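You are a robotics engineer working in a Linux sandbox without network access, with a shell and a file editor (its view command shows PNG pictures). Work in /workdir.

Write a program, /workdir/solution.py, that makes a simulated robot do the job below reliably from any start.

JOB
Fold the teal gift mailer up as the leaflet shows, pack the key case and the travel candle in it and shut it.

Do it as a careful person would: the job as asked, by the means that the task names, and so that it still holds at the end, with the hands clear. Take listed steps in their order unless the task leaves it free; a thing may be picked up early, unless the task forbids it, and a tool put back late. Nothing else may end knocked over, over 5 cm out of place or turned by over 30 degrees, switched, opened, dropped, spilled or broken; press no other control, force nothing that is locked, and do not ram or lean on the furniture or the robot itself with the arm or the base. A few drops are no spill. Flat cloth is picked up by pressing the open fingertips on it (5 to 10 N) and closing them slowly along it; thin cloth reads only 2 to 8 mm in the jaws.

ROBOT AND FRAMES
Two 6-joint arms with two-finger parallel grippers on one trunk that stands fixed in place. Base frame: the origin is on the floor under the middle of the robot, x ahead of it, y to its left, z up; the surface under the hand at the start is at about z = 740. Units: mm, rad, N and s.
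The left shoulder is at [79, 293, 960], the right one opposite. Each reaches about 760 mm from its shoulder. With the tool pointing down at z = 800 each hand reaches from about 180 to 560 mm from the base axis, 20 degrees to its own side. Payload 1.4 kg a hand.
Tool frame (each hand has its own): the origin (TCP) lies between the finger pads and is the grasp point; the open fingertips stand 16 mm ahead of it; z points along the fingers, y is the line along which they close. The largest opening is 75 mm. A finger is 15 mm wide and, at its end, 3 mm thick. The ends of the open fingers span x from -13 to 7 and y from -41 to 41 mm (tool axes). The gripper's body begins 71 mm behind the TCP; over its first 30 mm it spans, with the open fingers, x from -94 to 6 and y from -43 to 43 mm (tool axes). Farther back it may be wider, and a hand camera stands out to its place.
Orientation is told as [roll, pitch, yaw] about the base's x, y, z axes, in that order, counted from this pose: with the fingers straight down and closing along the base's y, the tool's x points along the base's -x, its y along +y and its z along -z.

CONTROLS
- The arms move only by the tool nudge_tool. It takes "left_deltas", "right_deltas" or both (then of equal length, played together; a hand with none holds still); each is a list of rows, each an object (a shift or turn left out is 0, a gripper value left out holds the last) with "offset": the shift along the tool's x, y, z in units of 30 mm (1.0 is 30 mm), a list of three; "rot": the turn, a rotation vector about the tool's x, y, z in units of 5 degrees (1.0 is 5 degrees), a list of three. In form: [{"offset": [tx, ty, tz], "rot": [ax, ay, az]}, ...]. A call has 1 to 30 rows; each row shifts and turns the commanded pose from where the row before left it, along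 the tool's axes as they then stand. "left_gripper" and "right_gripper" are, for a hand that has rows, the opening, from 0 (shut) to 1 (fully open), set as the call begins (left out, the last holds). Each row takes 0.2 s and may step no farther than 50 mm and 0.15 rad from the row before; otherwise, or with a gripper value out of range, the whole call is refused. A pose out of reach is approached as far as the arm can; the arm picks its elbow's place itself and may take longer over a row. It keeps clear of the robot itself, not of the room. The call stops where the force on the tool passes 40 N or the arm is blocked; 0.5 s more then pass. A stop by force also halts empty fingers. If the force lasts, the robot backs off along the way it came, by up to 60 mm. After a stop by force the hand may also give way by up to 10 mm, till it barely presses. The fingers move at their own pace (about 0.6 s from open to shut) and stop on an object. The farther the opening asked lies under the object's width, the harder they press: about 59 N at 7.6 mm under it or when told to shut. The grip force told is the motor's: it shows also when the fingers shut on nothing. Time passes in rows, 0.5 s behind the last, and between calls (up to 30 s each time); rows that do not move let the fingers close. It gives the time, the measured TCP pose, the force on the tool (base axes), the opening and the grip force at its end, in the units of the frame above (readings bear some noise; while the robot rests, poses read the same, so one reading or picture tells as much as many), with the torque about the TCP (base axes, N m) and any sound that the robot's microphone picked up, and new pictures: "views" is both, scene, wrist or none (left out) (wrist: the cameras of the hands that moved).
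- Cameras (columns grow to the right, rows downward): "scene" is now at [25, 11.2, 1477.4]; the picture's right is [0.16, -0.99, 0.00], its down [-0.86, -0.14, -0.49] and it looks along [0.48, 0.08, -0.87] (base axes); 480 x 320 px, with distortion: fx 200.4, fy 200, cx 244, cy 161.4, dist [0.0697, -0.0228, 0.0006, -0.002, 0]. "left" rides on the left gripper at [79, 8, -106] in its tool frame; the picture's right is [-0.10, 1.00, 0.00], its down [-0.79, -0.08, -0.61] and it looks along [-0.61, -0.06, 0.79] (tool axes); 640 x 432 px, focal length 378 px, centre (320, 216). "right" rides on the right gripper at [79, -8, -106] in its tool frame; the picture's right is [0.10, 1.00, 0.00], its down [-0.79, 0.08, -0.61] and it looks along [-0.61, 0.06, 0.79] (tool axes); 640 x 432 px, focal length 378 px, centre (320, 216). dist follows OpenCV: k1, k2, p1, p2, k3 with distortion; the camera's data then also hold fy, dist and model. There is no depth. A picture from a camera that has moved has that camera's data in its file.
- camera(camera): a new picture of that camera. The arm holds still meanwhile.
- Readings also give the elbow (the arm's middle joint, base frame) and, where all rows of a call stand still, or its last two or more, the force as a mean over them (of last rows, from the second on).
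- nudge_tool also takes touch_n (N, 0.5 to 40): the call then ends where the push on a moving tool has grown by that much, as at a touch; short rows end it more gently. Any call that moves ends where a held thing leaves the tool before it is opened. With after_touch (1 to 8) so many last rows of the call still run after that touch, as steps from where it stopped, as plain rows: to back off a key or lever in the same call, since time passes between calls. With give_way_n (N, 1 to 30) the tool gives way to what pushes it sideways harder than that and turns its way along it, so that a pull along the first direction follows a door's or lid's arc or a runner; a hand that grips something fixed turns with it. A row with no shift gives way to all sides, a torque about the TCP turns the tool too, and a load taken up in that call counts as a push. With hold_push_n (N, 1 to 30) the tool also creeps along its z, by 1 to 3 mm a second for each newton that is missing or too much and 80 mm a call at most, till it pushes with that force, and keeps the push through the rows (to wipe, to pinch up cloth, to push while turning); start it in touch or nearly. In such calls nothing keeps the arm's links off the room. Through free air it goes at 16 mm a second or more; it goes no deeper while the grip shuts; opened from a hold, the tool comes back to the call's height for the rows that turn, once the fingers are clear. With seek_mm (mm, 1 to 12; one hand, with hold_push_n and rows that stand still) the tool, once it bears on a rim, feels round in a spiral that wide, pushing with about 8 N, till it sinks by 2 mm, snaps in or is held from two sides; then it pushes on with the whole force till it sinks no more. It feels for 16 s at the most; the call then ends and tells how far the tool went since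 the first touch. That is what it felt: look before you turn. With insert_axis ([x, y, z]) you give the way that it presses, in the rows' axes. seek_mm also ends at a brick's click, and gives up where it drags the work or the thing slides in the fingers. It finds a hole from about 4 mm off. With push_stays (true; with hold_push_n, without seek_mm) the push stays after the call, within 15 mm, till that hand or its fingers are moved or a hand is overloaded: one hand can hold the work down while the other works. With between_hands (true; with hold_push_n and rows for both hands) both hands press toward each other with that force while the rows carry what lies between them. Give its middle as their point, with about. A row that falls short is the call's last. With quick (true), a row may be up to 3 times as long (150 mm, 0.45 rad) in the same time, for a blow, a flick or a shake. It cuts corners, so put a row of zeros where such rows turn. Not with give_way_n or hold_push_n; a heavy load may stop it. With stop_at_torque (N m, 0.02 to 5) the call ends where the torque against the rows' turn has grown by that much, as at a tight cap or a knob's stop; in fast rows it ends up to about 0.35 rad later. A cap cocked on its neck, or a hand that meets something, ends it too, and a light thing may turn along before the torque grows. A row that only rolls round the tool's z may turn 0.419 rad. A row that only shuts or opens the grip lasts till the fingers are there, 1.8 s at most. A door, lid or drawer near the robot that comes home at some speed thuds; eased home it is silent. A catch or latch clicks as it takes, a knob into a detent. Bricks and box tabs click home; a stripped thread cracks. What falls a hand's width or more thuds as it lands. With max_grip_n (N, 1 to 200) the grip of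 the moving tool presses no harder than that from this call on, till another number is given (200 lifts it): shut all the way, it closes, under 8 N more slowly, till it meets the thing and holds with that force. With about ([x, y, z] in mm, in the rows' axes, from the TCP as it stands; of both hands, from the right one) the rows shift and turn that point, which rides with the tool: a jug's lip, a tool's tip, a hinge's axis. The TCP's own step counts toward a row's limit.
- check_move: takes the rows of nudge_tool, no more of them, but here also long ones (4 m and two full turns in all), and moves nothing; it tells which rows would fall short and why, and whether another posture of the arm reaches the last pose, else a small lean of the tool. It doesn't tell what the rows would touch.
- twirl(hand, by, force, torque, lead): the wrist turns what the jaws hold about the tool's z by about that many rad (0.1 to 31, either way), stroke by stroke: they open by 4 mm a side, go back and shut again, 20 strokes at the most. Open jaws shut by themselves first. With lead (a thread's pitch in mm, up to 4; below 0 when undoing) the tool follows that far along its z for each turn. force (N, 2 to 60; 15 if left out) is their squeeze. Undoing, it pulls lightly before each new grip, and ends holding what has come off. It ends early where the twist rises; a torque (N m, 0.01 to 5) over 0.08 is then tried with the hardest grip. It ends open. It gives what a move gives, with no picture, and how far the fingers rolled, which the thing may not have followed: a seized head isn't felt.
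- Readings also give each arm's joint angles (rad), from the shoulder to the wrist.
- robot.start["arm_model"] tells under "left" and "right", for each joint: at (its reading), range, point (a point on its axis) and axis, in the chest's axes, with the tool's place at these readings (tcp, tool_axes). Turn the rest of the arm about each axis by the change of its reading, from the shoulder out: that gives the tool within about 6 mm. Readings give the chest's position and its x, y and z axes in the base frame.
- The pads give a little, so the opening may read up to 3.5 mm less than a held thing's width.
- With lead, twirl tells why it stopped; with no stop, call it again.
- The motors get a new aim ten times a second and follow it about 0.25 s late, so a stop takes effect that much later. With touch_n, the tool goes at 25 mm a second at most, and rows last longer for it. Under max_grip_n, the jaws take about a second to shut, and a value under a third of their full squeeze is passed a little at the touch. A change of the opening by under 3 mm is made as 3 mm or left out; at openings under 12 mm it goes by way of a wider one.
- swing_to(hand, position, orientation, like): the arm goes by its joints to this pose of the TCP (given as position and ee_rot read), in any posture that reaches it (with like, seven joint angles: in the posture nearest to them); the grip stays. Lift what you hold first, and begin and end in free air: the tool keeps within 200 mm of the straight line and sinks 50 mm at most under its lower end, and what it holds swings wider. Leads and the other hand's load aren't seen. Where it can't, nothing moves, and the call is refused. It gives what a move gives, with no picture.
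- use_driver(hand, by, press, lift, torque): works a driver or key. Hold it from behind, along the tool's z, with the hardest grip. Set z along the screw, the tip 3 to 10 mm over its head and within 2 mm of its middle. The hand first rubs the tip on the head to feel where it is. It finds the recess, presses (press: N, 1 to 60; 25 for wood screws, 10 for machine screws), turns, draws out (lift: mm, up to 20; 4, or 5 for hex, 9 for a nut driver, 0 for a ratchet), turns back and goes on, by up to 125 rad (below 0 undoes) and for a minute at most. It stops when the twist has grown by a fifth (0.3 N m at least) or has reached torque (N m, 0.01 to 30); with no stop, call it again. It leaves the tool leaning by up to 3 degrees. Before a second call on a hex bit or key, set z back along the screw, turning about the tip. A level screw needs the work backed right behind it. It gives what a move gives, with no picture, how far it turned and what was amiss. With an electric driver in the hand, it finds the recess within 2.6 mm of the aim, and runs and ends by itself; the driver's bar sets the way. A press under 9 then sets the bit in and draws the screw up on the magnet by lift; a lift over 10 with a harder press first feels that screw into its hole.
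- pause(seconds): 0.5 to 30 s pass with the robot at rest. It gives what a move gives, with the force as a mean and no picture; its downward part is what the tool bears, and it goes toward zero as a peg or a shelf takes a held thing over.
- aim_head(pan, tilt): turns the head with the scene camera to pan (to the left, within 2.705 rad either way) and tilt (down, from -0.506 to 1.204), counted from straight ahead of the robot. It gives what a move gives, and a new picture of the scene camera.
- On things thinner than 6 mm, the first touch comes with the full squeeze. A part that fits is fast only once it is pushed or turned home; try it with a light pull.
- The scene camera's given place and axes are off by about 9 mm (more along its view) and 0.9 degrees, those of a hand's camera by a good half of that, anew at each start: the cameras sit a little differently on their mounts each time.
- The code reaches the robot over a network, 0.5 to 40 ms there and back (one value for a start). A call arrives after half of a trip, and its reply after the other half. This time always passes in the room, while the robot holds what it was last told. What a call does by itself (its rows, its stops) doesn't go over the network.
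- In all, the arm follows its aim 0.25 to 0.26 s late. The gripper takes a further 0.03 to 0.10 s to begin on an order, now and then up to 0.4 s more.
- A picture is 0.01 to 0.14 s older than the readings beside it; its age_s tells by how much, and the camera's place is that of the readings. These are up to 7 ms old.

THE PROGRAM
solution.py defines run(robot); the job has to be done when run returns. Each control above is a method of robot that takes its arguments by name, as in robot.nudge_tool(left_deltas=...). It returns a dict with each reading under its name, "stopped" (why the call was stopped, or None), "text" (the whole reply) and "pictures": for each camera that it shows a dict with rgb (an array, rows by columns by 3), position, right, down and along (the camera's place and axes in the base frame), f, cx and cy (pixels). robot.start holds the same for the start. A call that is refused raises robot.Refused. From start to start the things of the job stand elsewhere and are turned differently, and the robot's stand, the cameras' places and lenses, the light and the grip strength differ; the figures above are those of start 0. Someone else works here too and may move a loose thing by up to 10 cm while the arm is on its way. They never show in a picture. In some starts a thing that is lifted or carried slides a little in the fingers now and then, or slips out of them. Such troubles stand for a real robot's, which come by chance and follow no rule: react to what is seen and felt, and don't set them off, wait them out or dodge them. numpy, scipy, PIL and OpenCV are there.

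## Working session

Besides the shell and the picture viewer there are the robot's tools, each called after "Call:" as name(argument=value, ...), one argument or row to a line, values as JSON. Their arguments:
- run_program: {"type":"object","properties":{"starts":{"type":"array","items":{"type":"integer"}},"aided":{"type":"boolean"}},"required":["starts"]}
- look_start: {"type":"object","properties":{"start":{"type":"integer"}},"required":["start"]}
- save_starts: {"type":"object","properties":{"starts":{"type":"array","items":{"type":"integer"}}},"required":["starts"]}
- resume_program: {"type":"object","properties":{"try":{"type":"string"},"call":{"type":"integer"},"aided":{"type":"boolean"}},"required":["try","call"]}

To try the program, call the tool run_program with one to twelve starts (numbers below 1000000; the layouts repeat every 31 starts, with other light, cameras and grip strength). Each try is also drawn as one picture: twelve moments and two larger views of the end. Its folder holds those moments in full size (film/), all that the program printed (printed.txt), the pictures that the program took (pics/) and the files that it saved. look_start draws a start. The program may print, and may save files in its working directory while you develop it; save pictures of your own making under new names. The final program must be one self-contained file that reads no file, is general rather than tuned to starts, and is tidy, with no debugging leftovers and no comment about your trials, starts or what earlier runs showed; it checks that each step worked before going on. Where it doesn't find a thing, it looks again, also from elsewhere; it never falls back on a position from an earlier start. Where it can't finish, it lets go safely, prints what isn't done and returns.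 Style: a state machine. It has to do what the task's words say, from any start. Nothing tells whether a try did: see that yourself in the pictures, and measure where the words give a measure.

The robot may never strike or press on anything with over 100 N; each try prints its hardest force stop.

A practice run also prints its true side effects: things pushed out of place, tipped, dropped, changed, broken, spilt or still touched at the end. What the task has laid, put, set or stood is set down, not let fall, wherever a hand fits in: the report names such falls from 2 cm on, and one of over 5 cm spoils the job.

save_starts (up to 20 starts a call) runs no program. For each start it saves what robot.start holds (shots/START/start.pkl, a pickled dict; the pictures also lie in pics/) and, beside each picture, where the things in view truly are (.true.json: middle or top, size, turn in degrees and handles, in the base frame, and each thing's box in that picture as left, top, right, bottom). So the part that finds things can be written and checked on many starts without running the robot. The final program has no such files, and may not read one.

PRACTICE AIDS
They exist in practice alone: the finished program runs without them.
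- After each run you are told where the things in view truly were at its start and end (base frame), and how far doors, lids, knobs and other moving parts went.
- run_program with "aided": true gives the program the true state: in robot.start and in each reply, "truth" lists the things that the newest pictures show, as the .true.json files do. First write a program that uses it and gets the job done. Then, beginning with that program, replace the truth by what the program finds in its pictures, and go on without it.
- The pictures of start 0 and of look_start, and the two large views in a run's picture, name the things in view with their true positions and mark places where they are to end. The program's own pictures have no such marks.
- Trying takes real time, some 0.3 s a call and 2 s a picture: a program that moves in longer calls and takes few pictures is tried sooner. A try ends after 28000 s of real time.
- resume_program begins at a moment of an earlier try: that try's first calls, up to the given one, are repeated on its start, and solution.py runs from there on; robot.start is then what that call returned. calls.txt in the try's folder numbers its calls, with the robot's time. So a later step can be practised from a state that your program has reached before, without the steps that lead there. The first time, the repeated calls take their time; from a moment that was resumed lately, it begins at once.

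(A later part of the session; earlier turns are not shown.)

```bash
cd /workdir && cat dev/lib_job.py
```

```text
# ---------------------------------------------------------------- the job



def crease_moment(angle, length):
    """About what it takes to fold a fresh crease this far, in N mm."""
    return length * np.interp(angle, (0, 20, 40, 90, 135), (0, 1.3, 1.7, 1.2, 0.9))


def tangent(angle, size):
    """A push along a rising fold's way, as (u, w, z)."""
    return (0, *polar(size, angle + 90))


def lid_faces(lid, tuck):
    """Where two fingertips lie on the outer faces of lid and tuck flap, as (u, z)."""
    crease = vec(51.5, 60.2) + polar(99.9, 90 + lid)
    on_tuck = polar(np.interp(tuck, (108, 124), (40, 43)), 90 + lid + tuck) + polar(1.3, lid + tuck)
    return crease - polar(24, 90 + lid) + polar(1.3, lid), crease + on_tuck


class Job(Layout):
    # ------------------------------------------------------------ common moves

    def fit_box(self, view, loose):
        """Fits the mailer's place and the angles of the loose creases to a picture. False if it doesn't fit."""
        shape = Shape(self.place, self.angles)
        for search in range(0 if not loose else 1, 3):
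            shape = coarse_fit(view, shape, loose) if search else shape
            fitted, quality = fine_fit(view, shape, loose)
            self.trace('fit', fitted.place, quality, *('%.0f' % fitted.angles[name] for name in loose))
            if quality > 0.68:
                self.place = fitted.place
                self.angles.update({name: fitted.angles[name] for name in loose})
                return True
        return False

    def look_over(self, *loose):
        """Looks at the mailer while no hand holds it."""
        if not any(self.fit_box(view, loose) for view in self.viewpoints()):
            raise Failure('the mailer is not to be made out')
        if 'lid' in loose:
            self.play(self.right.path(75).over(self.site(self.right).goal(-55, 270, 135, -76, 50), 150))
            angles, share = lid_from_side(self.body.look(self.right), Shape(self.place, self.angles))
            self.trace('side view', angles, share)
            expect(share > 0.7, 'the mailer is not to be made out from the side')
            self.angles.update(angles)

    def confirm(self, within=8):
        """Looks whether the mailer still lies where the hands expect it."""
        before = self.place
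        if not self.fit_box(self.body.look(), ()) or apart(before, self.place) > within:
            raise Failure('the mailer has moved')

    def site(self, arm):
        """The arm's frame at the middle of the floor, square to the mailer."""
        return Site(arm, self.place, wrap(self.place[2], 90))

    def lid_arm(self):
        """The arm on the lid's side while the lid points sideways."""
        return self.left if abs(wrap(self.place[2])) < 90 else self.right

    def on_panel(self, site, name, x, y, off=0.0, angles=()):
        """A point off a panel's outer face and the way into that face, both in the site's frame.
        x (counted to the panel's own side) and y tell where it lies in the flat blank."""
        (origin, axes), (R, t) = box_frame(self.place), panel_frames({**self.angles, **dict(angles)})[name]
        point = R @ vec(x * (name[1] if isinstance(name, tuple) else 1), y, -off) + t
        return site.of(origin + axes @ point), axes @ R[:, 2] @ site.axes

    def press(self, path, u, w, *turned, clear=12, force=20):
        """Adds to the path: comes down on the card from above and holds it."""
        site = self.site(path.arm)
        return path.to(site.goal(u, w, clear, *turned)).to(site.goal(u, w, 3, *turned), step=6).push((0, 0, -force))

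    def lift_off(self, arm, height=12):
        return arm.path().push(NO_PUSH).shift((0, 0, height), step=12)

    def over_edge(self, path, u, edge, opening):
        corner = (-6.7, opening / 2)
        site = self.site(path.arm)
        return path.to(site.goal(u, edge + 5, 25, -14, 0, 12, corner)).to(site.goal(u, edge + 5, 5, -14, 0, 12, corner), step=10)

    def get_under(self, arm, u, edge, opening, push):
        """Brings the outer finger under the flat card's edge. One corner of the fingertip pushes on the edge
        and lifts it by friction; the hand then rocks about that corner till the other one is underneath."""
        site, corner = self.site(arm), (-6.7, opening / 2)
        self.body.settle(arm)
        path = arm.path().to(site.goal(u, edge + 4, 0.5, -14, 0, 12, corner, (0, 0, -2)), step=2)
        path.to(site.goal(u, edge, 0.5, -14, 0, 12, corner, (0, -4, -3)), step=1).push(site.axes @ (0, -push, -3)).wait(2)
        for inward, z, yaw, lean, roll, share in ((0, 10, -14, 0, 12, 1), (0.6, 14, -14, 22, 14, 1), (1.4, 16, 8, 22, 30, 0.7),
                                                  (10, 16, 0, 15, 40, 0.2)):
            path.to(site.goal(u, edge - inward, z, yaw, lean, roll, corner, (0, -push * share, 0)), step=2.5, turn_step=3)
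        self.play(path)
        self.trace('under', site.tip(corner))

    # ------------------------------------------------------------ steps

    def raise_front(self):
        holder = self.lid_arm()
        arm = self.other(holder)
        site, u, opening = self.site(arm), -42, 22
        self.play(self.press(holder.path(0), u, 135, 0, 14, 10, force=25), self.over_edge(arm.path(opening), u, 110, opening))
        self.get_under(arm, u, 110, opening, 8)

        def on_wall(angle, push=0.0):
            return site.goal(u, *(polar(46, angle) + (51.5, 1.3)), 0, 15, 42, (0, opening / 2), tangent(angle, push))

        def sweep(start, end):
            return arm.path().to(*(on_wall(a, crease_moment(a, 170) / 46) for a in np.arange(start, end + 1, 8)), step=9)

        self.play(self.press(self.lift_off(holder, 17), u, -8, 0, 14, 25, clear=20), arm.path().to(on_wall(8), step=3))
        self.trace('held')
        self.play(sweep(14, 78).to(on_wall(55), on_wall(28), step=12))
        self.trace('half')
        self.play(self.press(self.lift_off(holder, 8), u, 33, 0, 14, 25))
        self.play(sweep(38, 142))
        self.angles['front'] = 83
        self.trace('over', site.tip((0, opening / 2)))
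        self.body.pause(20)
        self.play(arm.path().to(*(on_wall(a) for a in np.linspace(135, 65, 8)), step=9).shift(site.axes @ (0, 15, 40)))
        self.trace('free')

    def raise_back(self):
        arm = self.lid_arm()
        holder = self.other(arm)
        site, hold, u, opening = self.site(arm), self.site(holder), -30, 40
        self.play(self.lift_off(arm, 30).to(site.goal(u, 262, 30, -14, 0, 12)), holder.path(0).shift((0, 0, 50)))
        self.play(self.press(holder.path().to(hold.goal(u, -6, 100, 0, 14, 5)), u, -6, 0, 14, 5),
                  self.over_edge(arm.path(opening), u, 262.4, opening))
        self.get_under(arm, u, 262.4, opening, 6)

        def on_lid(angle, push=0.0):
            yaw, lean = (np.interp(angle, (80, 140), ends) for ends in ((0, -33), (10, 18)))
            return site.goal(u, *(polar(192, angle) + (51.5, 1.3)), yaw, lean, 45, (0, opening / 2), tangent(angle, push))

        self.play(arm.path().to(on_lid(4), step=4).to(*(on_lid(a, 1.0) for a in np.linspace(8, 70, 12)), step=24)
                  .to(*(on_lid(a) for a in np.linspace(60, 25, 6)), step=30))
        self.trace('up')
        self.play(self.press(self.lift_off(holder, 65).to(hold.goal(-120, 0, 70, -45, 14, 0), hold.goal(-150, 15, 60, -90, 20, -22)), -150, 15, -90, 20, -25))
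        self.trace('held')
        self.play(arm.path().to(*(on_lid(a, 1.0) for a in np.linspace(32, 146, 19)), step=24))
        self.angles['back'] = 81
        self.trace('over', site.tip((0, opening / 2)))
        self.body.pause(20)
        self.play(arm.path().to(*(on_lid(a) for a in np.linspace(138, 72, 11)), step=24).shift(site.axes @ (0, 10, 50)))
        self.trace('free')

    def face_front(self):
        """Takes the front wall between the fingers and turns the mailer till that wall faces the robot."""
        arm = self.lid_arm()
        holder, start = self.other(arm), self.place.copy()
        self.play(self.lift_off(holder, 25).to(self.site(holder).goal(-170, 60, 110, -60, 14, 0), Site(holder).goal(300, 330, 100, -20)))
        site = self.site(arm)
        self.play(arm.path(40).to(site.goal(-50, 60, 245, 0, 35, 45), site.goal(-50, -58, 210, 0, 35, 30), site.goal(-30, -58, 80, 0, 25))
                  .to(site.goal(-30, -57, 28, 0, 25), step=14))
        self.play(arm.path(0).to(site.goal(-30, -51.5, 28, 0, 25), step=1.5).wait(4), max_grip_n=20)
        self.trace('pinched', arm.width)
        expect(arm.width > 1, 'the front wall is not between the fingers')
        end = vec(*FRONT_ON, start[2] + wrap(-90 - start[2]))
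        self.play(arm.path().to(*(Site(arm, p, site.heading + p[2] - start[2]).goal(-30, -51.5, 30, 0, 25)
                                  for p in np.linspace(start, end, 19)[1:]), step=15))
        self.place = end
        self.play(arm.path(40).wait(2).shift((0, 0, 70), step=18), max_grip_n=200)
        self.trace('turned')

    def hold_floor(self, holder):
        site = self.site(holder)
        self.play(holder.path(0).over(site.goal(-8, 24, 80, 0, 24, 10), 95))
        self.confirm()
        self.play(self.press(holder.path(), -8, 24, 0, 24, 10, force=14))

    def stand_by(self, arm, height=110):
        """The path that takes a hand up and out to its own side."""
        return arm.path().push(NO_PUSH).over(self.site(arm).goal(-50, 220, 130, 0, 20, 10), height)

    def hands_off(self):
        self.play(*(self.stand_by(arm) for arm in self.arms))

    def ear_point(self, wall, angle, radius=38.0, height=10.0, off=4.0):
        """A point off the outer face of the ear at this angle, as (u, w, z)."""
        s = 1 if wall == 'back' else -1
        along, across = polar(1, self.angles[wall]), polar(1, self.angles[wall] + 90)
        out, inward = polar(radius, angle) + polar(off, angle - 90)
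        u, z = (51.5, 1.3) + along * height + across * inward
        return s * u, 85 + out, z

    def fold_ear(self, arm, wall):
        site = self.site(arm)
        stages = np.array({'front': ((-18, 30, 30), (0, 30, 30), (45, 25, 30), (90, 20, 35), (EAR_OVER, 18, 38)),
                           'back': ((-18, 10, 45), (0, 10, 45), (45, 25, 45), (90, 35, 38), (EAR_OVER, 37, 35))}[wall], float)

        def on_ear(angle, push=0.0):
            lean, roll = (np.interp(angle, stages[:, 0], column) for column in stages[:, 1:].T)
            point = vec(*self.ear_point(wall, angle))
            return site.goal(*point, 0, lean, roll, push=push * unit(self.ear_point(wall, angle + 1) - point))

        start = on_ear(-18)
        self.play(arm.path(0).over((start[0] + site.axes @ (0, 45, 25), *start[1:]), 70).to(start, step=18)
                  .to(*(on_ear(a, crease_moment(a, 53) / 38) for a in np.linspace(-9, EAR_OVER, 16)), step=9))
        self.trace(wall + ' ear over', site.tip())
        self.body.pause(5)
        self.angles[wall + ' ear', -arm.side] = 86
        self.play(arm.path().to(*(on_ear(a) for a in np.linspace(EAR_OVER - 12, 60, 6)), step=12).shift(site.axes @ (0, 45, 30)))
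        self.trace('free')

    def hold_lid(self, holder):
        """Pinches the lid's edge from the side and stands the back wall upright with it."""
        site, lean = self.site(holder), 62

        def on_lid(angle, out=0.0, push=0.0):
            u, z = polar(103, angle) + (51.5, 1.3)
            return site.goal(u, 67 + out, z, -90 + 0.12 * out, lean, 90 - angle, push=(0, 0, -push))

        now = self.angles['back']
        self.play(holder.path(60).over(on_lid(now, 100), 100).to(on_lid(now), step=24))
        self.body.settle(holder, within=1.5)
        self.trace('round lid', site.tip(), site.of(holder.goal[0] + TIP * holder.goal[1][:, 2]))
        self.play(holder.path(0).wait(5), max_grip_n=35)
        self.trace('pinched', holder.width)
        expect(holder.width > 1, 'the lid is not between the fingers')
        self.play(holder.path().to(on_lid(91), step=6).to(on_lid(91, 0, 6)))
        self.angles['back'] = 91
        self.trace('lid held', site.tip())

    def nudge_front(self, arm):
        site = self.site(arm)
        self.play(arm.path(0).over(site.goal(-90, 50, 48, 0, 25, 10), 110).to(site.goal(-60, 50, 48, 0, 25, 10), step=6).wait(2))
        self.trace('nudged', site.tip())
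        self.play(arm.path().to(site.goal(-76, 50, 48, 0, 25, 10), step=4).shift((-10, 0, 60)))
        self.angles['front'] = 82
        self.trace('free')

    def on_flap(self, arm, angle, finger, push=0.0, radius=106):
        return self.site(arm).goal(-26, *(polar(radius, angle) + (88.2, 1.3)), 0, 25, 38, (0, finger), tangent(angle, push))

    def raise_side(self, arm):
        site, opening = self.site(arm), 40
        self.play(self.over_edge(arm.path(opening), -26, 210.4, opening))
        self.get_under(arm, -26, 210.4, opening, 6)
        self.play(arm.path().to(self.on_flap(arm, 6, opening / 2), step=4)
                  .to(*(self.on_flap(arm, a, opening / 2, 1.2) for a in np.linspace(12, 80, 10)), step=18))
        self.trace('upright')
        self.play(arm.path().to(*(self.on_flap(arm, a, opening / 2) for a in np.linspace(68, 32, 4)), step=24).shift(site.axes @ (0, 15, 35)))
        self.angles['outer', -arm.side] = 37
        self.trace('let go')

    def roll_side(self, arm):
        site, opening = self.site(arm), 60
        inner = -opening / 2 - 2.5
        self.play(arm.path(opening).over(self.on_flap(arm, 20, inner, 0, 145), 125).to(self.on_flap(arm, 24, inner), step=15))
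        self.angles['outer', -arm.side] = 90
        self.play(arm.path().to(*(self.on_flap(arm, a, inner, 1.2) for a in np.linspace(32, 90, 8)), step=16))
        self.trace('upright')
        for angles in (np.linspace(100, 135, 5), np.linspace(145, 180, 5)):
            self.play(arm.path().to(*(site.goal(-11, *(polar(np.interp(a, (90, 180), (46, 38)), a) + (83, 61)), 0, 30,
                                                np.interp(a, (90, 180), (38, 0)), (0, -opening / 2 - 1), tangent(a, 3.5)) for a in angles), step=8))
            self.trace('rolled', site.tip((0, -opening / 2)))
        self.angles.update({('top', -arm.side): 90, ('inner', -arm.side): 30})
        self.play(arm.path().to(site.goal(-11, 105, 48, 0, 30, 0, (0, opening / 2), (0, 0, -3)), step=5))
        self.trace('down', site.tip((0, -opening / 2)))

    def roll_side_again(self, arm):
        """Takes a side whose creases are folded already, whether it stands or has sprung open, and turns its inner wall into the box."""
        site, rest = self.site(arm), min(self.angles['outer', -arm.side], 50)

        def behind(angle, opening=75, roll=32.0, push=0.0, radius=47):
            w, z = polar(radius, angle) + polar(1.5, angle - 90) + (88.2, 1.3)
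            return site.goal(-11, w, z, 0, 30, roll, (0, opening / 2), tangent(angle, push))

        self.play(arm.path(75).over(behind(rest - 20, radius=58), 125).to(behind(rest - 20))
                  .to(*(behind(a, push=2.5) for a in np.linspace(rest, 90, 6)), step=8))
        self.trace('upright again', site.tip((0, 37.5)))
        self.play(arm.path(50).to(behind(90, 50, push=2)).wait(2))
        self.trace('narrowed', site.tip((0, 25)))
        self.play(arm.path().to(behind(90, 50, 0), turn_step=4))
        self.trace('down', site.tip((0, -25)))

    def seat_tab(self, arm):
        """Draws the inner wall against the outer one, stroking it down so that its tab drops into the slot.
        False if a stroke was stopped, which may pull the tab out again."""
        site = self.site(arm)

        def astride(opening, z, roll=0.0, clear=0.0, push=0.0):
            return site.goal(-10, 89.5 + clear + (60 - z) * np.tan(np.radians(roll)), z, 0, 30, -roll, (0, opening / 2), (0, 0, -push))

        for opening, z, push in ((48, 38, 2), (42, 27, 2), (32, 23, 0), (17, 25, -1)):
            self.play(arm.path(opening).to(astride(opening, z, 0, 1.5, push), step=4).wait(1))
            self.trace('closing', site.tip((0, -opening / 2)), arm.width)
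        clicks = self.body.clicks
        for roll, push in ((7, -1), (11, 3), (14, 6), (17, 8), (20, 8), (12, 9), (19, 10)):
            smooth = self.attempt(self.play, arm.path().to(astride(17, 25, roll, 0, push), turn_step=1.2))
            self.trace('roll', roll, site.tip((0, -opening / 2)), arm.width)
            if self.body.clicks > clicks or not smooth:
                break
        self.angles.update({('top', -arm.side): 80, ('inner', -arm.side): 99})
        self.play(arm.path(44).to(site.goal(-10, 85, 25, 0, 30, 0)).wait(2).shift((0, 0, 60), step=24))
        self.trace('out')
        return smooth

    def release_lid(self, holder):
        self.play(holder.path(50).push(NO_PUSH), max_grip_n=200)
        self.trace('open')
        self.play(holder.path().shift(self.site(holder).axes @ (0, 130, 10)))
        self.trace('away')

    def press_side(self, arm):
        """Presses the tab home: the flat end of the fingers comes down on the wall top, which rises toward the inner wall."""
        site = self.site(arm)
        self.play(arm.path(0).over(site.goal(-8, 83, 69, -90, -3, -12), 85))
        self.body.settle(arm, within=1.5)
        for force in (8, 15, 21):
            self.play(arm.path().to(site.goal(-8, 83, 62, -90, -3, -12, push=(0, 0, -force)), step=3).wait(1))
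            self.trace('pressed', force, site.tip())
        self.play(self.lift_off(arm, 20))

    def hold_wall(self, holder, at):
        """Pinches the finished side wall, slides the box to this place by it and presses it on the table."""
        site = self.site(holder)
        self.play(holder.path(36).over(site.goal(-30, 85, 72, 0, 55, 0), 85).to(site.goal(-15, 85, 49, 0, 55, 0), step=14))
        self.play(holder.path(0).wait(3), max_grip_n=45)
        expect(holder.width > 4, 'the side wall is not between the fingers')
        self.slide_box(holder, at, 15)
        self.trace('wall held', self.site(holder).tip(), holder.width)
        self.confirm(30)

    def slide_box(self, holder, to, push=0.0):
        self.place = vec(*to, -90)
        self.play(holder.path().push(NO_PUSH).to(self.site(holder).goal(-15, 85, 50, 0, 55, 0), step=14).push((0, 0, -push)))

    def release_wall(self, holder):
        self.play(holder.path().push(NO_PUSH))
        self.play(holder.path(36), max_grip_n=200)
        self.play(holder.path().shift(self.site(holder).axes @ (-30, 0, 40)))

    def fold_tuck(self, arm):
        """Pinches the tuck flap from the side and turns it about its crease."""
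        site = self.site(arm)

        def on_tuck(lid, tuck, out=0.0, push=0.0):
            u, z = (51.5, 60.2) + polar(99.9, 90 + lid) + polar(34, 90 + lid + tuck)
            return site.goal(u, 52 + out, z, -90, np.interp(lid + tuck, (0, 80), (72, 86)), -lid - tuck, push=(push, 0, 0))

        now = np.clip(self.angles['lid'] + self.angles['tuck'], 0, 56)
        self.play(arm.path(40).over(on_tuck(0, now, 60), 170).to(on_tuck(0, now), step=20))
        self.play(arm.path(0).wait(3), max_grip_n=45)
        self.trace('tuck held', site.tip(), arm.width)
        for part in np.array_split(np.linspace(now, 110, 16)[1:], 3):
            expect(arm.width > 1, 'the tuck flap is not between the fingers')
            self.play(arm.path().to(*(on_tuck(-a / 11, a, 0, a / 85 + crease_moment(a, 144) / 100) for a in part), turn_step=7.5))
            self.trace('tuck over', site.tip(), arm.width)
        self.body.pause(4)
        self.angles.update(lid=0, tuck=56)
        self.play(arm.path().to(*(on_tuck(-10 * (1 - t), 110 - 54 * t) for t in np.linspace(0, 1, 9))))
        self.play(arm.path(24), max_grip_n=200)
        self.play(arm.path().to(on_tuck(0, 56, 80)))
        self.trace('free')

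    def fold_wing(self, arm):
        """Sweeps a wing flat against the lid, first with the flat of the fingers on its edge, then with their tips."""
        site, wing, rest = self.site(arm), ('wing', -arm.side), self.angles['lid']
        # wing, how far the lid gives, fingertips' place on the wing (out, up, off), yaw, lean, roll
        stages = np.array(((-25, 0, 28, 148, 10, -85, 58, 0), (0, 0, 28, 148, 10, -75, 58, 0), (25, 9, 28, 148, 10, -50, 58, 0),
                           (55, 8, 30, 150, 9, -22, 58, 0), (90, 2, 36, 156, 4, -15, 58, 8), (130, -5, 36, 156, 4, -12, 60, 25),
                           (WING_OVER, -9, 36, 156, 4, -10, 62, 32)), float)

        def on_wing(angle, push=0.0):
            lid, out, up, off, *turned = (np.interp(angle, stages[:, 0], column) for column in stages[:, 1:].T)
            point, inward = self.on_panel(site, wing, 76.9 + out, up, off, {wing: angle, 'lid': rest + lid})
            return site.goal(*point, *turned, push=push * inward)

        start = on_wing(-25)
        self.play(arm.path(0).over((start[0] + site.axes @ (0, 50, 10), *start[1:]), 120).to(start, step=25))
        for angles in np.array_split(np.linspace(-12, WING_OVER, 20), 5):
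            self.play(arm.path().to(*(on_wing(a, crease_moment(a, 90) / 42) for a in angles), step=9))
            self.angles[wing] = angles[-1]

        self.body.pause(2)
        self.angles[wing] = 93
        self.play(arm.path().to(*(on_wing(a) for a in np.linspace(WING_OVER - 14, 75, 7)), step=12).shift(site.axes @ (-30, 40, 20)))
        self.trace('free')

    def lid_goal(self, arm, point, across, roll, push=(0, 0)):
        """The goal with one fingertip at this (u, z) and the other one beside it, from the box's back to its front."""
        return self.site(arm).goal(point[0], 10, point[1], -90, np.interp(roll, (-60, -25), (44, 55)), roll, (6.5, across), (push[0], 0, push[1]))

    def tuck_in(self, arm):
        """One finger presses the tuck flap down. Both fingers then take lid and flap between them and draw the flap in
        behind the front wall, while the other hand backs the box."""
        site, holder = self.site(arm), self.other(arm)
        hold = self.site(holder)

        def backing(lid):
            return hold.goal(np.interp(lid, (24, 34), (61, 53.3)), np.interp(lid, (8, 34), (115, 18)), 38, -35, 14, 50, (6.5, 0))

        lid, tuck = self.angles['lid'], self.angles['tuck']
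        self.play(arm.path(54).over(self.lid_goal(arm, lid_faces(lid, tuck)[1] + polar(19, 45 + lid + tuck), -27, 18 - lid), 205),
                  holder.path(0).over(hold.goal(30, 180, 70, -15, 14, 35), 70).to(backing(0), backing(min(lid, 24)), backing(lid)))
        self.body.settle(arm)
        self.trace('over tuck', site.tip((6.5, -27)))
        for give, tuck, roll, push in ((0, tuck, 18, 0), (3, max(tuck, 75), 18, 1), (5, 92, 13, 2.5), (6, 108, 8, 3.5)):
            self.play(arm.path().to(self.lid_goal(arm, lid_faces(lid + give, tuck)[1], -27, roll - lid, polar(push, lid - 90)), step=5))
            self.angles.update(lid=lid + give, tuck=tuck)
            self.trace('down', lid + give, tuck, site.tip((6.5, -27)), lid_faces(lid + give, tuck)[1])
        for lid in np.linspace(min(lid + 8, 56), 68, 7):
            a, b = lid_faces(lid, 123)
            roll, push = max(-60, np.degrees(np.arctan2(b[1] - a[1], a[0] - b[0]))), polar(3.5, lid - 90) - polar(1.8, lid)
            self.play(arm.path(BEAK).to(self.lid_goal(arm, a, BEAK / 2, roll, push), step=5, turn_step=4), holder.path().to(backing(lid)))
            self.angles.update(lid=lid, tuck=123)
            self.trace('beak', lid, site.tip((6.5, BEAK / 2)), a, arm.width, hold.tip((6.5, 0)))
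        self.play(arm.path().to(self.lid_goal(arm, lid_faces(71, 0)[0], BEAK / 2, -20, (0, -3.5)), turn_step=5))
        self.angles.update(lid=70, tuck=103)
        self.trace('tuck let go', site.tip((6.5, BEAK / 2)))
        self.play(holder.path().to(backing(24), backing(0), hold.goal(30, 180, 70, -15, 14, 35)))

    def press_lid(self, arm):
        """Presses the lid home and keeps it there while its crease sets."""
        def on_lid(lid, push):
            return self.lid_goal(arm, lid_faces(lid, 0)[0], BEAK / 2, np.interp(lid, (70, 85), (-20, 10)), (0, -push))

        if not arm.goal[2].any():
            self.play(arm.path(BEAK).over(on_lid(self.angles['lid'] - 10, 0), 120))
        self.play(arm.path().to(*(on_lid(lid, 3.5) for lid in np.linspace(self.angles['lid'], 90, 4)[1:]), on_lid(90, 8), step=4))
        self.angles.update(lid=90, tuck=89)
        self.trace('shut', self.site(arm).tip((6.5, BEAK / 2)))
        self.body.pause(10)
        self.trace('pressed', self.site(arm).tip((6.5, BEAK / 2)))
        self.play(self.lift_off(arm, 30))

    def put_in(self, arm, item, half):
        """Carries the item low over the table to the box's side, and sets it down in its left (1) or right (-1) half."""
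        site = self.site(arm)

        def held(z, w=28 * half * arm.side, push=0.0):
            return site.goal(3.5 if z < 101 else -16, w, z, 0, PACKING_LEAN, push=(0, 0, -push))

        self.play(arm.path().over(held(CARRY_HEIGHT, 190), CARRY_HEIGHT))
        self.check_hold(arm, item)
        self.confirm()
        self.play(arm.path().to(held(108, 170), held(108), held(100), step=28))
        self.body.settle(arm, within=1.5)
        self.check_hold(arm, item)
        self.trace('over box', site.tip())
        self.play(arm.path().to(held(32), step=12))
        self.body.settle(arm, within=1.5, tries=2)
        self.trace('low', site.tip())
        self.play(arm.path().to(held(9, push=0.5), step=4))
        self.trace('down', site.tip(), arm.width)
        self.check_hold(arm, item)
        if site.tip()[2] > 36:
            self.play(arm.path().to(held(100), step=12).to(held(108), held(108, 190)))
            raise Failure('the %s does not go down into the box' % item.name)
        self.let_go(arm, item.width + 6)
        self.play(arm.path().to(held(70), step=12).to(held(108), held(108, 150)))
        self.trace('packed')

    def filled_area(self):
        """How many square mm of something pale are to be seen in the box."""
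        view, (origin, axes) = self.body.look(), box_frame(self.place)
        grid = plane_grid((0, 0), 72, 2.0, 20.0)[22:-13] @ axes.T + origin
        return 4 * np.sum((view.top_view(view.hue, grid) < 0.15) & (view.top_view(view.grey, grid) > 0.25))


WING_OVER = 172
EAR_OVER = 143
FRONT_ON = (420, 0)
BEAK = 38
```

```bash
cd /workdir && cat dev/lib_run.py dev/dbg.py dev/x.py dev/report.py
```

```text
# ---------------------------------------------------------------- the state machine

State = namedtuple('State', 'work visits loose')
STATES = {      # what a state does, how often it may be entered, and which creases may have moved when it has failed
    'survey': State('finding the blank', 4, None),
    'clear_table': State('moving the items out of the way', 9, None),
    'line_up': State('laying the blank straight', 18, None),
    'calibrate': State('measuring the blank', 4, None),
    'front_wall': State('raising the front wall', 4, ['front']),
    'back_wall': State('raising the back wall', 4, ['back']),
    'turn_round': State('turning the mailer', 3, ['back']),
    'left_ears': State('folding in the left ears', 3, ['back', ('back ear', -1), ('front ear', -1)]),
    'right_ears': State('folding in the right ears', 3, ['back', ('back ear', 1), ('front ear', 1)]),
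    'right_wall': State('rolling in the right wall', 4, ['back', ('outer', 1), ('inner', 1)]),
    'left_wall': State('rolling in the left wall', 4, ['back', ('outer', -1), ('inner', -1)]),
    'pack': State('packing the candle and the key case', 12, []),
    'left_wing': State("folding the lid's left wing", 3, [('wing', -1)]),
    'right_wing': State("folding the lid's right wing", 3, [('wing', 1)]),
    'tuck_flap': State('folding the tuck flap', 3, ['lid', 'tuck']),
    'shut': State('shutting the lid', 4, ['lid', 'tuck'])}


class Machine(Job):
    """Each state does its part, checks it and names the state that follows."""

    def __init__(self, robot):
        super().__init__(robot)
        self.clicks_before, self.packed, self.filled = 0, 0, 0.0

    def run(self, state='survey'):
        visits, failed = Counter(), False
        while state != 'done':
            visits[state] += 1
            if visits[state] > STATES[state].visits:
                print('Not done:', '; '.join(STATES[name].work for name in list(STATES)[list(STATES).index(state):]))
                return
            try:
                self.trace('==', state)
                if failed and STATES[state].loose is not None:
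                    self.look_over(*STATES[state].loose)
                state, failed = getattr(self, state)(), False
            except self.mishaps as trouble:
                print('%s: %s' % (STATES[state].work, trouble))
                self.trace('FAIL', trouble)
                failed = True
                self.let_all_go()
        print('The mailer is folded, packed and shut.')

    def let_all_go(self):
        """After a mishap: sets down what is carried and takes the hands away, the one that holds the mailer last."""
        for arm in sorted(self.arms, key=lambda arm: arm not in self.body.moved_last):
            if arm.load:
                self.attempt(self.put_back, arm)
            if arm.tip()[2] < TABLE + 225:
                self.attempt(self.let_go, arm, arm.width + 16 * (arm.width > 1))
                back = vec(0, 0, 15) - 60 * arm.goal[1][:, 2]
                any(self.attempt(self.play, arm.path().shift(by, step=12)) for by in (back, (0, 0, 60)))
        for arm in self.arms:
            any(self.attempt(self.play, self.aside(arm, *at)) and self.attempt(self.body.renew_aim, arm) for at in ((280, 490), (360, 420)))

    def survey(self):
        self.play(*(self.aside(arm) for arm in self.arms))
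        self.body.aim_head(*HEAD)
        self.fit_mounts()
        self.play(*(self.aside(arm) for arm in self.arms))
        self.work_place = vec(max(478, near_edge(self.find_blank()) + 168), -30, 180)
        self.calibrate_on_blank(LOOKS[:3])
        return 'clear_table'

    def clear_table(self):
        views = [self.find(item) for item in self.items]
        for item, view in zip(self.items, views):
            if self.in_the_way(item, view):
                self.set_aside(item, view)
                return 'clear_table'
        return 'line_up'

    def line_up(self):
        self.find_blank()
        if apart(self.place, self.work_place) < 20:
            return 'calibrate'
        self.slide_blank()
        return 'line_up'

    def calibrate(self):
        self.calibrate_on_blank(LOOKS)
        return 'front_wall'

    def front_wall(self):
        self.raise_front()
        self.hands_off()
        self.look_over('front')
        expect(self.angles['front'] > 76, 'the front wall does not stand')
        return 'back_wall'

    def back_wall(self):
        self.raise_back()
        self.hands_off()
        self.look_over('back')
        expect(self.angles['back'] > 72, 'the back wall does not stand')
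        return 'turn_round'

    def turn_round(self):
        self.face_front()
        self.hands_off()
        self.look_over('back')
        expect(apart(self.place, vec(*FRONT_ON, -90)) < 35, 'the mailer does not face the robot')
        return 'left_ears'

    def ears(self, arm):
        names = [(wall + ' ear', -arm.side) for wall in ('back', 'front')]
        self.hold_floor(self.other(arm))
        for wall, name in zip(('back', 'front'), names):
            if self.angles[name] < 55:
                self.fold_ear(arm, wall)
        self.hands_off()
        self.look_over('back', *names)
        expect(all(self.angles[name] > 55 for name in names), 'an ear is not folded in')
        self.angles.update(dict.fromkeys(names, 86.0))

    def left_ears(self):
        self.ears(self.left)
        return 'right_ears'

    def right_ears(self):
        self.ears(self.right)
        return 'right_wall'

    def side_wall(self, arm):
        holder, outer = self.other(arm), ('outer', -arm.side)
        if self.angles[outer] < 20:
            self.hold_floor(holder)
            self.raise_side(arm)
            self.hands_off()
            self.look_over('back', outer)
            expect(self.angles[outer] > 20, 'the side wall has not come up')
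        self.hold_lid(holder)
        if arm is self.right:
            self.nudge_front(arm)
        if self.angles[outer] < 80:
            self.clicks_before = self.body.clicks
        (self.roll_side_again if self.angles['top', -arm.side] > 25 else self.roll_side)(arm)
        smooth = self.seat_tab(arm)
        self.release_lid(holder)
        self.hands_off()
        self.look_over('back', outer)
        expect(smooth and self.angles[outer] > 80, "the side wall's tab is not in its slot")
        self.press_side(arm)
        self.hands_off()
        self.look_over('back', outer)
        expect(self.angles[outer] > 80 and self.body.clicks > self.clicks_before, 'the side wall is not locked')
        self.angles.update({outer: 90, ('top', -arm.side): 84, ('inner', -arm.side): 95, 'front': 89, 'back': 89})

    def right_wall(self):
        self.side_wall(self.right)
        return 'left_wall'

    def left_wall(self):
        self.side_wall(self.left)
        self.look_over(('outer', 1))
        return 'pack' if self.angles['outer', 1] > 80 else 'right_wall'

    def pack(self):
        area = self.filled_area()
        self.trace('filled', area)
        if area > self.filled + 700:
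            self.filled, self.packed = area, self.packed + 1
        if self.packed == len(self.items):
            return 'left_wing'
        item = self.items[self.packed]
        view = self.find(item)
        grasp = self.grasp_for(item, True)
        if grasp:
            self.pick(item, grasp)
            self.put_in(grasp.arm, item, (-1, 1)[self.packed])
        else:
            self.set_aside(item, view)
        self.play(*(self.aside(arm) for arm in self.arms))
        self.look_over()
        return 'pack'

    def wing(self, arm):
        holder, name = self.other(arm), ('wing', -arm.side)
        self.hold_wall(holder, FRONT_ON)
        self.fold_wing(arm)
        self.release_wall(holder)
        self.hands_off()
        self.look_over(name)
        expect(self.angles[name] > 72, 'a wing of the lid is not folded')

    def left_wing(self):
        self.wing(self.left)
        return 'right_wing'

    def right_wing(self):
        self.wing(self.right)
        return 'tuck_flap'

    def tuck_flap(self):
        self.hold_wall(self.left, (475, 90))
        self.fold_tuck(self.right)
        self.play(self.stand_by(self.right))
        self.slide_box(self.left, (402, -20))
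        self.release_wall(self.left)
        self.hands_off()
        self.look_over('lid', 'tuck')
        expect(self.angles['tuck'] > 35, 'the tuck flap is not folded')
        return 'shut'

    def shut(self):
        if self.angles['lid'] < 64:
            self.tuck_in(self.right)
        if self.angles['lid'] < 86:
            self.press_lid(self.right)
        self.play(*(self.aside(arm) for arm in self.arms))
        self.look_over('lid')
        self.play(self.aside(self.right))
        expect(self.angles['lid'] > 85, 'the lid is not shut')
        return 'done'


# ---------------------------------------------------------------- development only
import pickle, os, copy
np.set_printoptions(precision=1, suppress=True, linewidth=170)
LOG = []; PICS = []; TRUTH = {}
NAMES = {'front wall': 'front', 'back wall': 'back', 'lid': 'lid', 'tuck flap': 'tuck'}
for _w, _s in (('left', -1), ('right', 1)):
    NAMES.update({f'{_w} {a}': (b, _s) for a, b in (('outer wall', 'outer'), ('wall top', 'top'), ('inner wall', 'inner'), ('front ear', 'front ear'), ('back ear', 'back ear'), ('lid wing', 'wing'))})
def short(c): return c[:2] if isinstance(c, str) else ''.join(w[0] for w in c[0].split()) + 'LR'[c[1] > 0]
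DUMMY = {h + k: v for h in SIDE for k, v in (('_position', (330, 300 * SIDE[h], 900)), ('_ee_rot', (0, 0, 0)), ('_width', 0), ('_contact_force', (0, 0, 0)))}
class Spy:
    def __init__(s, robot):
        s.r = robot; s.start = dict(DUMMY, **robot.start); s.Refused = robot.Refused; s.n = 0; s.body = s.job = None; s.time = 0; s.eat(robot.start)
    def eat(s, r):
        s.time = r.get('time', s.time)
        for t in r.get('truth') or []: TRUTH[t['name'].replace('teal gift mailer', '').strip()] = dict(t, n=s.n)
        for l in r.get('text', '').split('\n'):
            if s.n and ('sound' in l or 'heard' in l or 'click' in l or 'thud' in l): note('   SOUND', s.n + OFFSET[0], l[:150])
    def __getattr__(s, name):
        def call(**kw):
            r = getattr(s.r, name)(**kw); s.n += 1; s.eat(r)
            e = dict(n=s.n + OFFSET[0], name=name, reply={k: v for k, v in r.items() if k != 'pictures'})
            if s.body: e['arms'] = {a.name: dict(sent=a.sent, goal=a.goal, way=a.way.copy(), lead=a.lead.copy(), err=a.err.copy(), mount=a.mount, q=a.q, width=a.width) for a in s.body.arms}
            if s.job:
                e['job'] = copy.deepcopy({k: v for k, v in s.job.__dict__.items() if k not in ('body', 'left', 'right', 'arms', 'play', 'spy', 'series', 'items', 'only', 'mishaps') and not callable(v)})
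                e['items'] = [dict(i.__dict__) for i in s.job.items]; e['body'] = dict(head_fix=s.body.head_fix, clicks=s.body.clicks)
            e['kw'] = kw; LOG.append(e)
            for c, p in (r.get('pictures') or {}).items(): PICS.append(dict(p, cam=c, log=len(LOG) - 1, n=s.n + OFFSET[0]))
            return r
        return call
def true_angles(since=-1): return {c: TRUTH[n]['now'] for n, c in NAMES.items() if n in TRUTH and TRUTH[n]['n'] > since}
def true_place(n):
    t = TRUTH['']; P = [(0, 0)]; Q = [t['centre'][:2]]
    for name, c in NAMES.items():
        if name in TRUTH and TRUTH[name]['n'] == t['n'] and PANELS[c][0] == 'floor': P.append(PANELS[c][1][:2]); Q.append(TRUTH[name]['pivot'][:2])
    P, Q = np.array(P, float), np.array(Q, float)
    return least_squares(lambda x: np.r_[(P @ rot_z(x[2])[:2, :2].T + x[:2] - Q).ravel(), x[2] - t['yaw']], vec(*t['centre'][:2], t['yaw'])).x
def dump(): pickle.dump((LOG, PICS), open('log.pkl', 'wb'))
OFFSET = [0]
import builtins
FILE = []
def note(*a):
    FILE.append(' '.join(f'{x:.2f}' if isinstance(x, float) else str(x) for x in a)); open('trace.txt', 'w').write('\n'.join(FILE) + '\n')
class Dev(Machine):
    quiet = False; only = ()
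    def __init__(s, robot):
        s.spy = Spy(robot); Machine.__init__(s, s.spy); s.spy.body = s.body; s.spy.job = s; s.bias = np.zeros(3)
    def trace(s, label, *more):
        if s.quiet: return
        a = true_angles(s.spy.n - 1); t = TRUTH.get('', {})
        if label in ('==', 'FAIL', 'attempt'): return note(label, s.spy.n + OFFSET[0], *more)
        note(f'{s.spy.n + OFFSET[0]} {s.spy.time:.0f}s', label, *more, ' '.join(f'{short(c)}={v:.0f}' for c, v in a.items() if abs(v) > 1.6 and (not s.only or short(c) in s.only)), '|', *((true_place(0), t['tilt'] or '') if t.get('n') == s.spy.n else ()),
              *(vec(*TRUTH[i.name]['centre'], TRUTH[i.name]['yaw']) for i in s.items if any(m is i.name for m in more) and i.name in TRUTH))
    def checkpoint(s, name): print('CHECKPOINT', name, 'call', s.spy.n + OFFSET[0])
    def restore(s, run, call):
        log = pickle.load(open(f'/workdir/runs/{run}/log.pkl', 'rb'))[0]; e = [e for e in log if e['n'] == call][0]; OFFSET[0] = call
        s.__dict__.update(e.get('job', {})); s.body.__dict__.update(e.get('body', {}))
        for i, d in zip(s.items, e.get('items', ())): i.__dict__.update(d)
        for a in s.arms:
            a.__dict__.update(e['arms'][a.name]); a.q_goal = a.joints_for(a.goal)
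            if 'now the measured' in str([x for x in log if x['n'] == call][0]['reply'].get('stopped')): print('RESTORED AT A STOP')
            a.update([x for x in log if x['n'] <= call and 'left_position' in x['reply']][-1]['reply'])
def run(robot):
    job = Dev(robot)
    try: experiment(job)
    except Failure as e: print('FAIL', e)
    finally: dump()
def experiment(j):
    j.restore('081_start23',210)
    j.only=('fr','ba','oR','tR','iR','oL','tL','iL','li')
    j.press_side(j.right); j.hands_off(); j.look_over('back',('outer',1))
    j.angles.update({('outer',1): 90, ('top', 1): 84, ('inner', 1): 95, 'front': 89, 'back': 89})
    j.run('left_wall')
# python3 dev/report.py RUN : end states and item places of all starts of a run
import sys,glob,re
RUN=sys.argv[1]
exec(open('/workdir/dev/dry.py').read())
for d in sorted(glob.glob(f'/workdir/runs/{RUN}_start*'),key=lambda d:int(d.split('start')[1])):
    L,P=pickle.load(open(d+'/log.pkl','rb'));T=open(d+'/trace.txt').read().split('\n');last={};rel={}
    for e in L:
        tr={t['name']:t for t in e['reply'].get('truth') or []};last.update(tr)
        for k in('travel candle','key case'):
            if k in tr and 'teal gift mailer' in tr:
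                box=tr['teal gift mailer'];rel[k]=(vec(*tr[k]['centre'])-box['centre'])@rot_z(box['yaw']+90)
    a={n[17:]:t['now'] for n,t in last.items() if 'now' in t}
    tips=[re.search(r'\[(.*?)\]',t)[1].split()[0] for t in T if re.match(r'\d+ \d+s down \[',t) and int(t.split()[0])>min([int(x.split()[1]) for x in T if x.endswith(' pack')]+[9999])]
    beak=[re.findall(r'(?:li|tu)=(\d+)',t) for t in T if 'beak 58' in t or 'beak 59' in t or 'tuck let go' in t]
    clicks=[T[i+1].split()[3] for i,t in enumerate(T) if 'click' in t and 'roll' in T[i+1]]
    print(d.split('start')[1],*(f"{k[0]}={v[0]:.0f},{v[1]:.0f}" for k,v in rel.items()),'tips',*tips,'| lid',a.get('lid'),'tuck',a.get('tuck flap'),'wings',a.get('left lid wing'),a.get('right lid wing'),'beak',*('/'.join(b) for b in beak),'click@',*clicks,'fails',sum(t.startswith('FAIL') for t in T))
```

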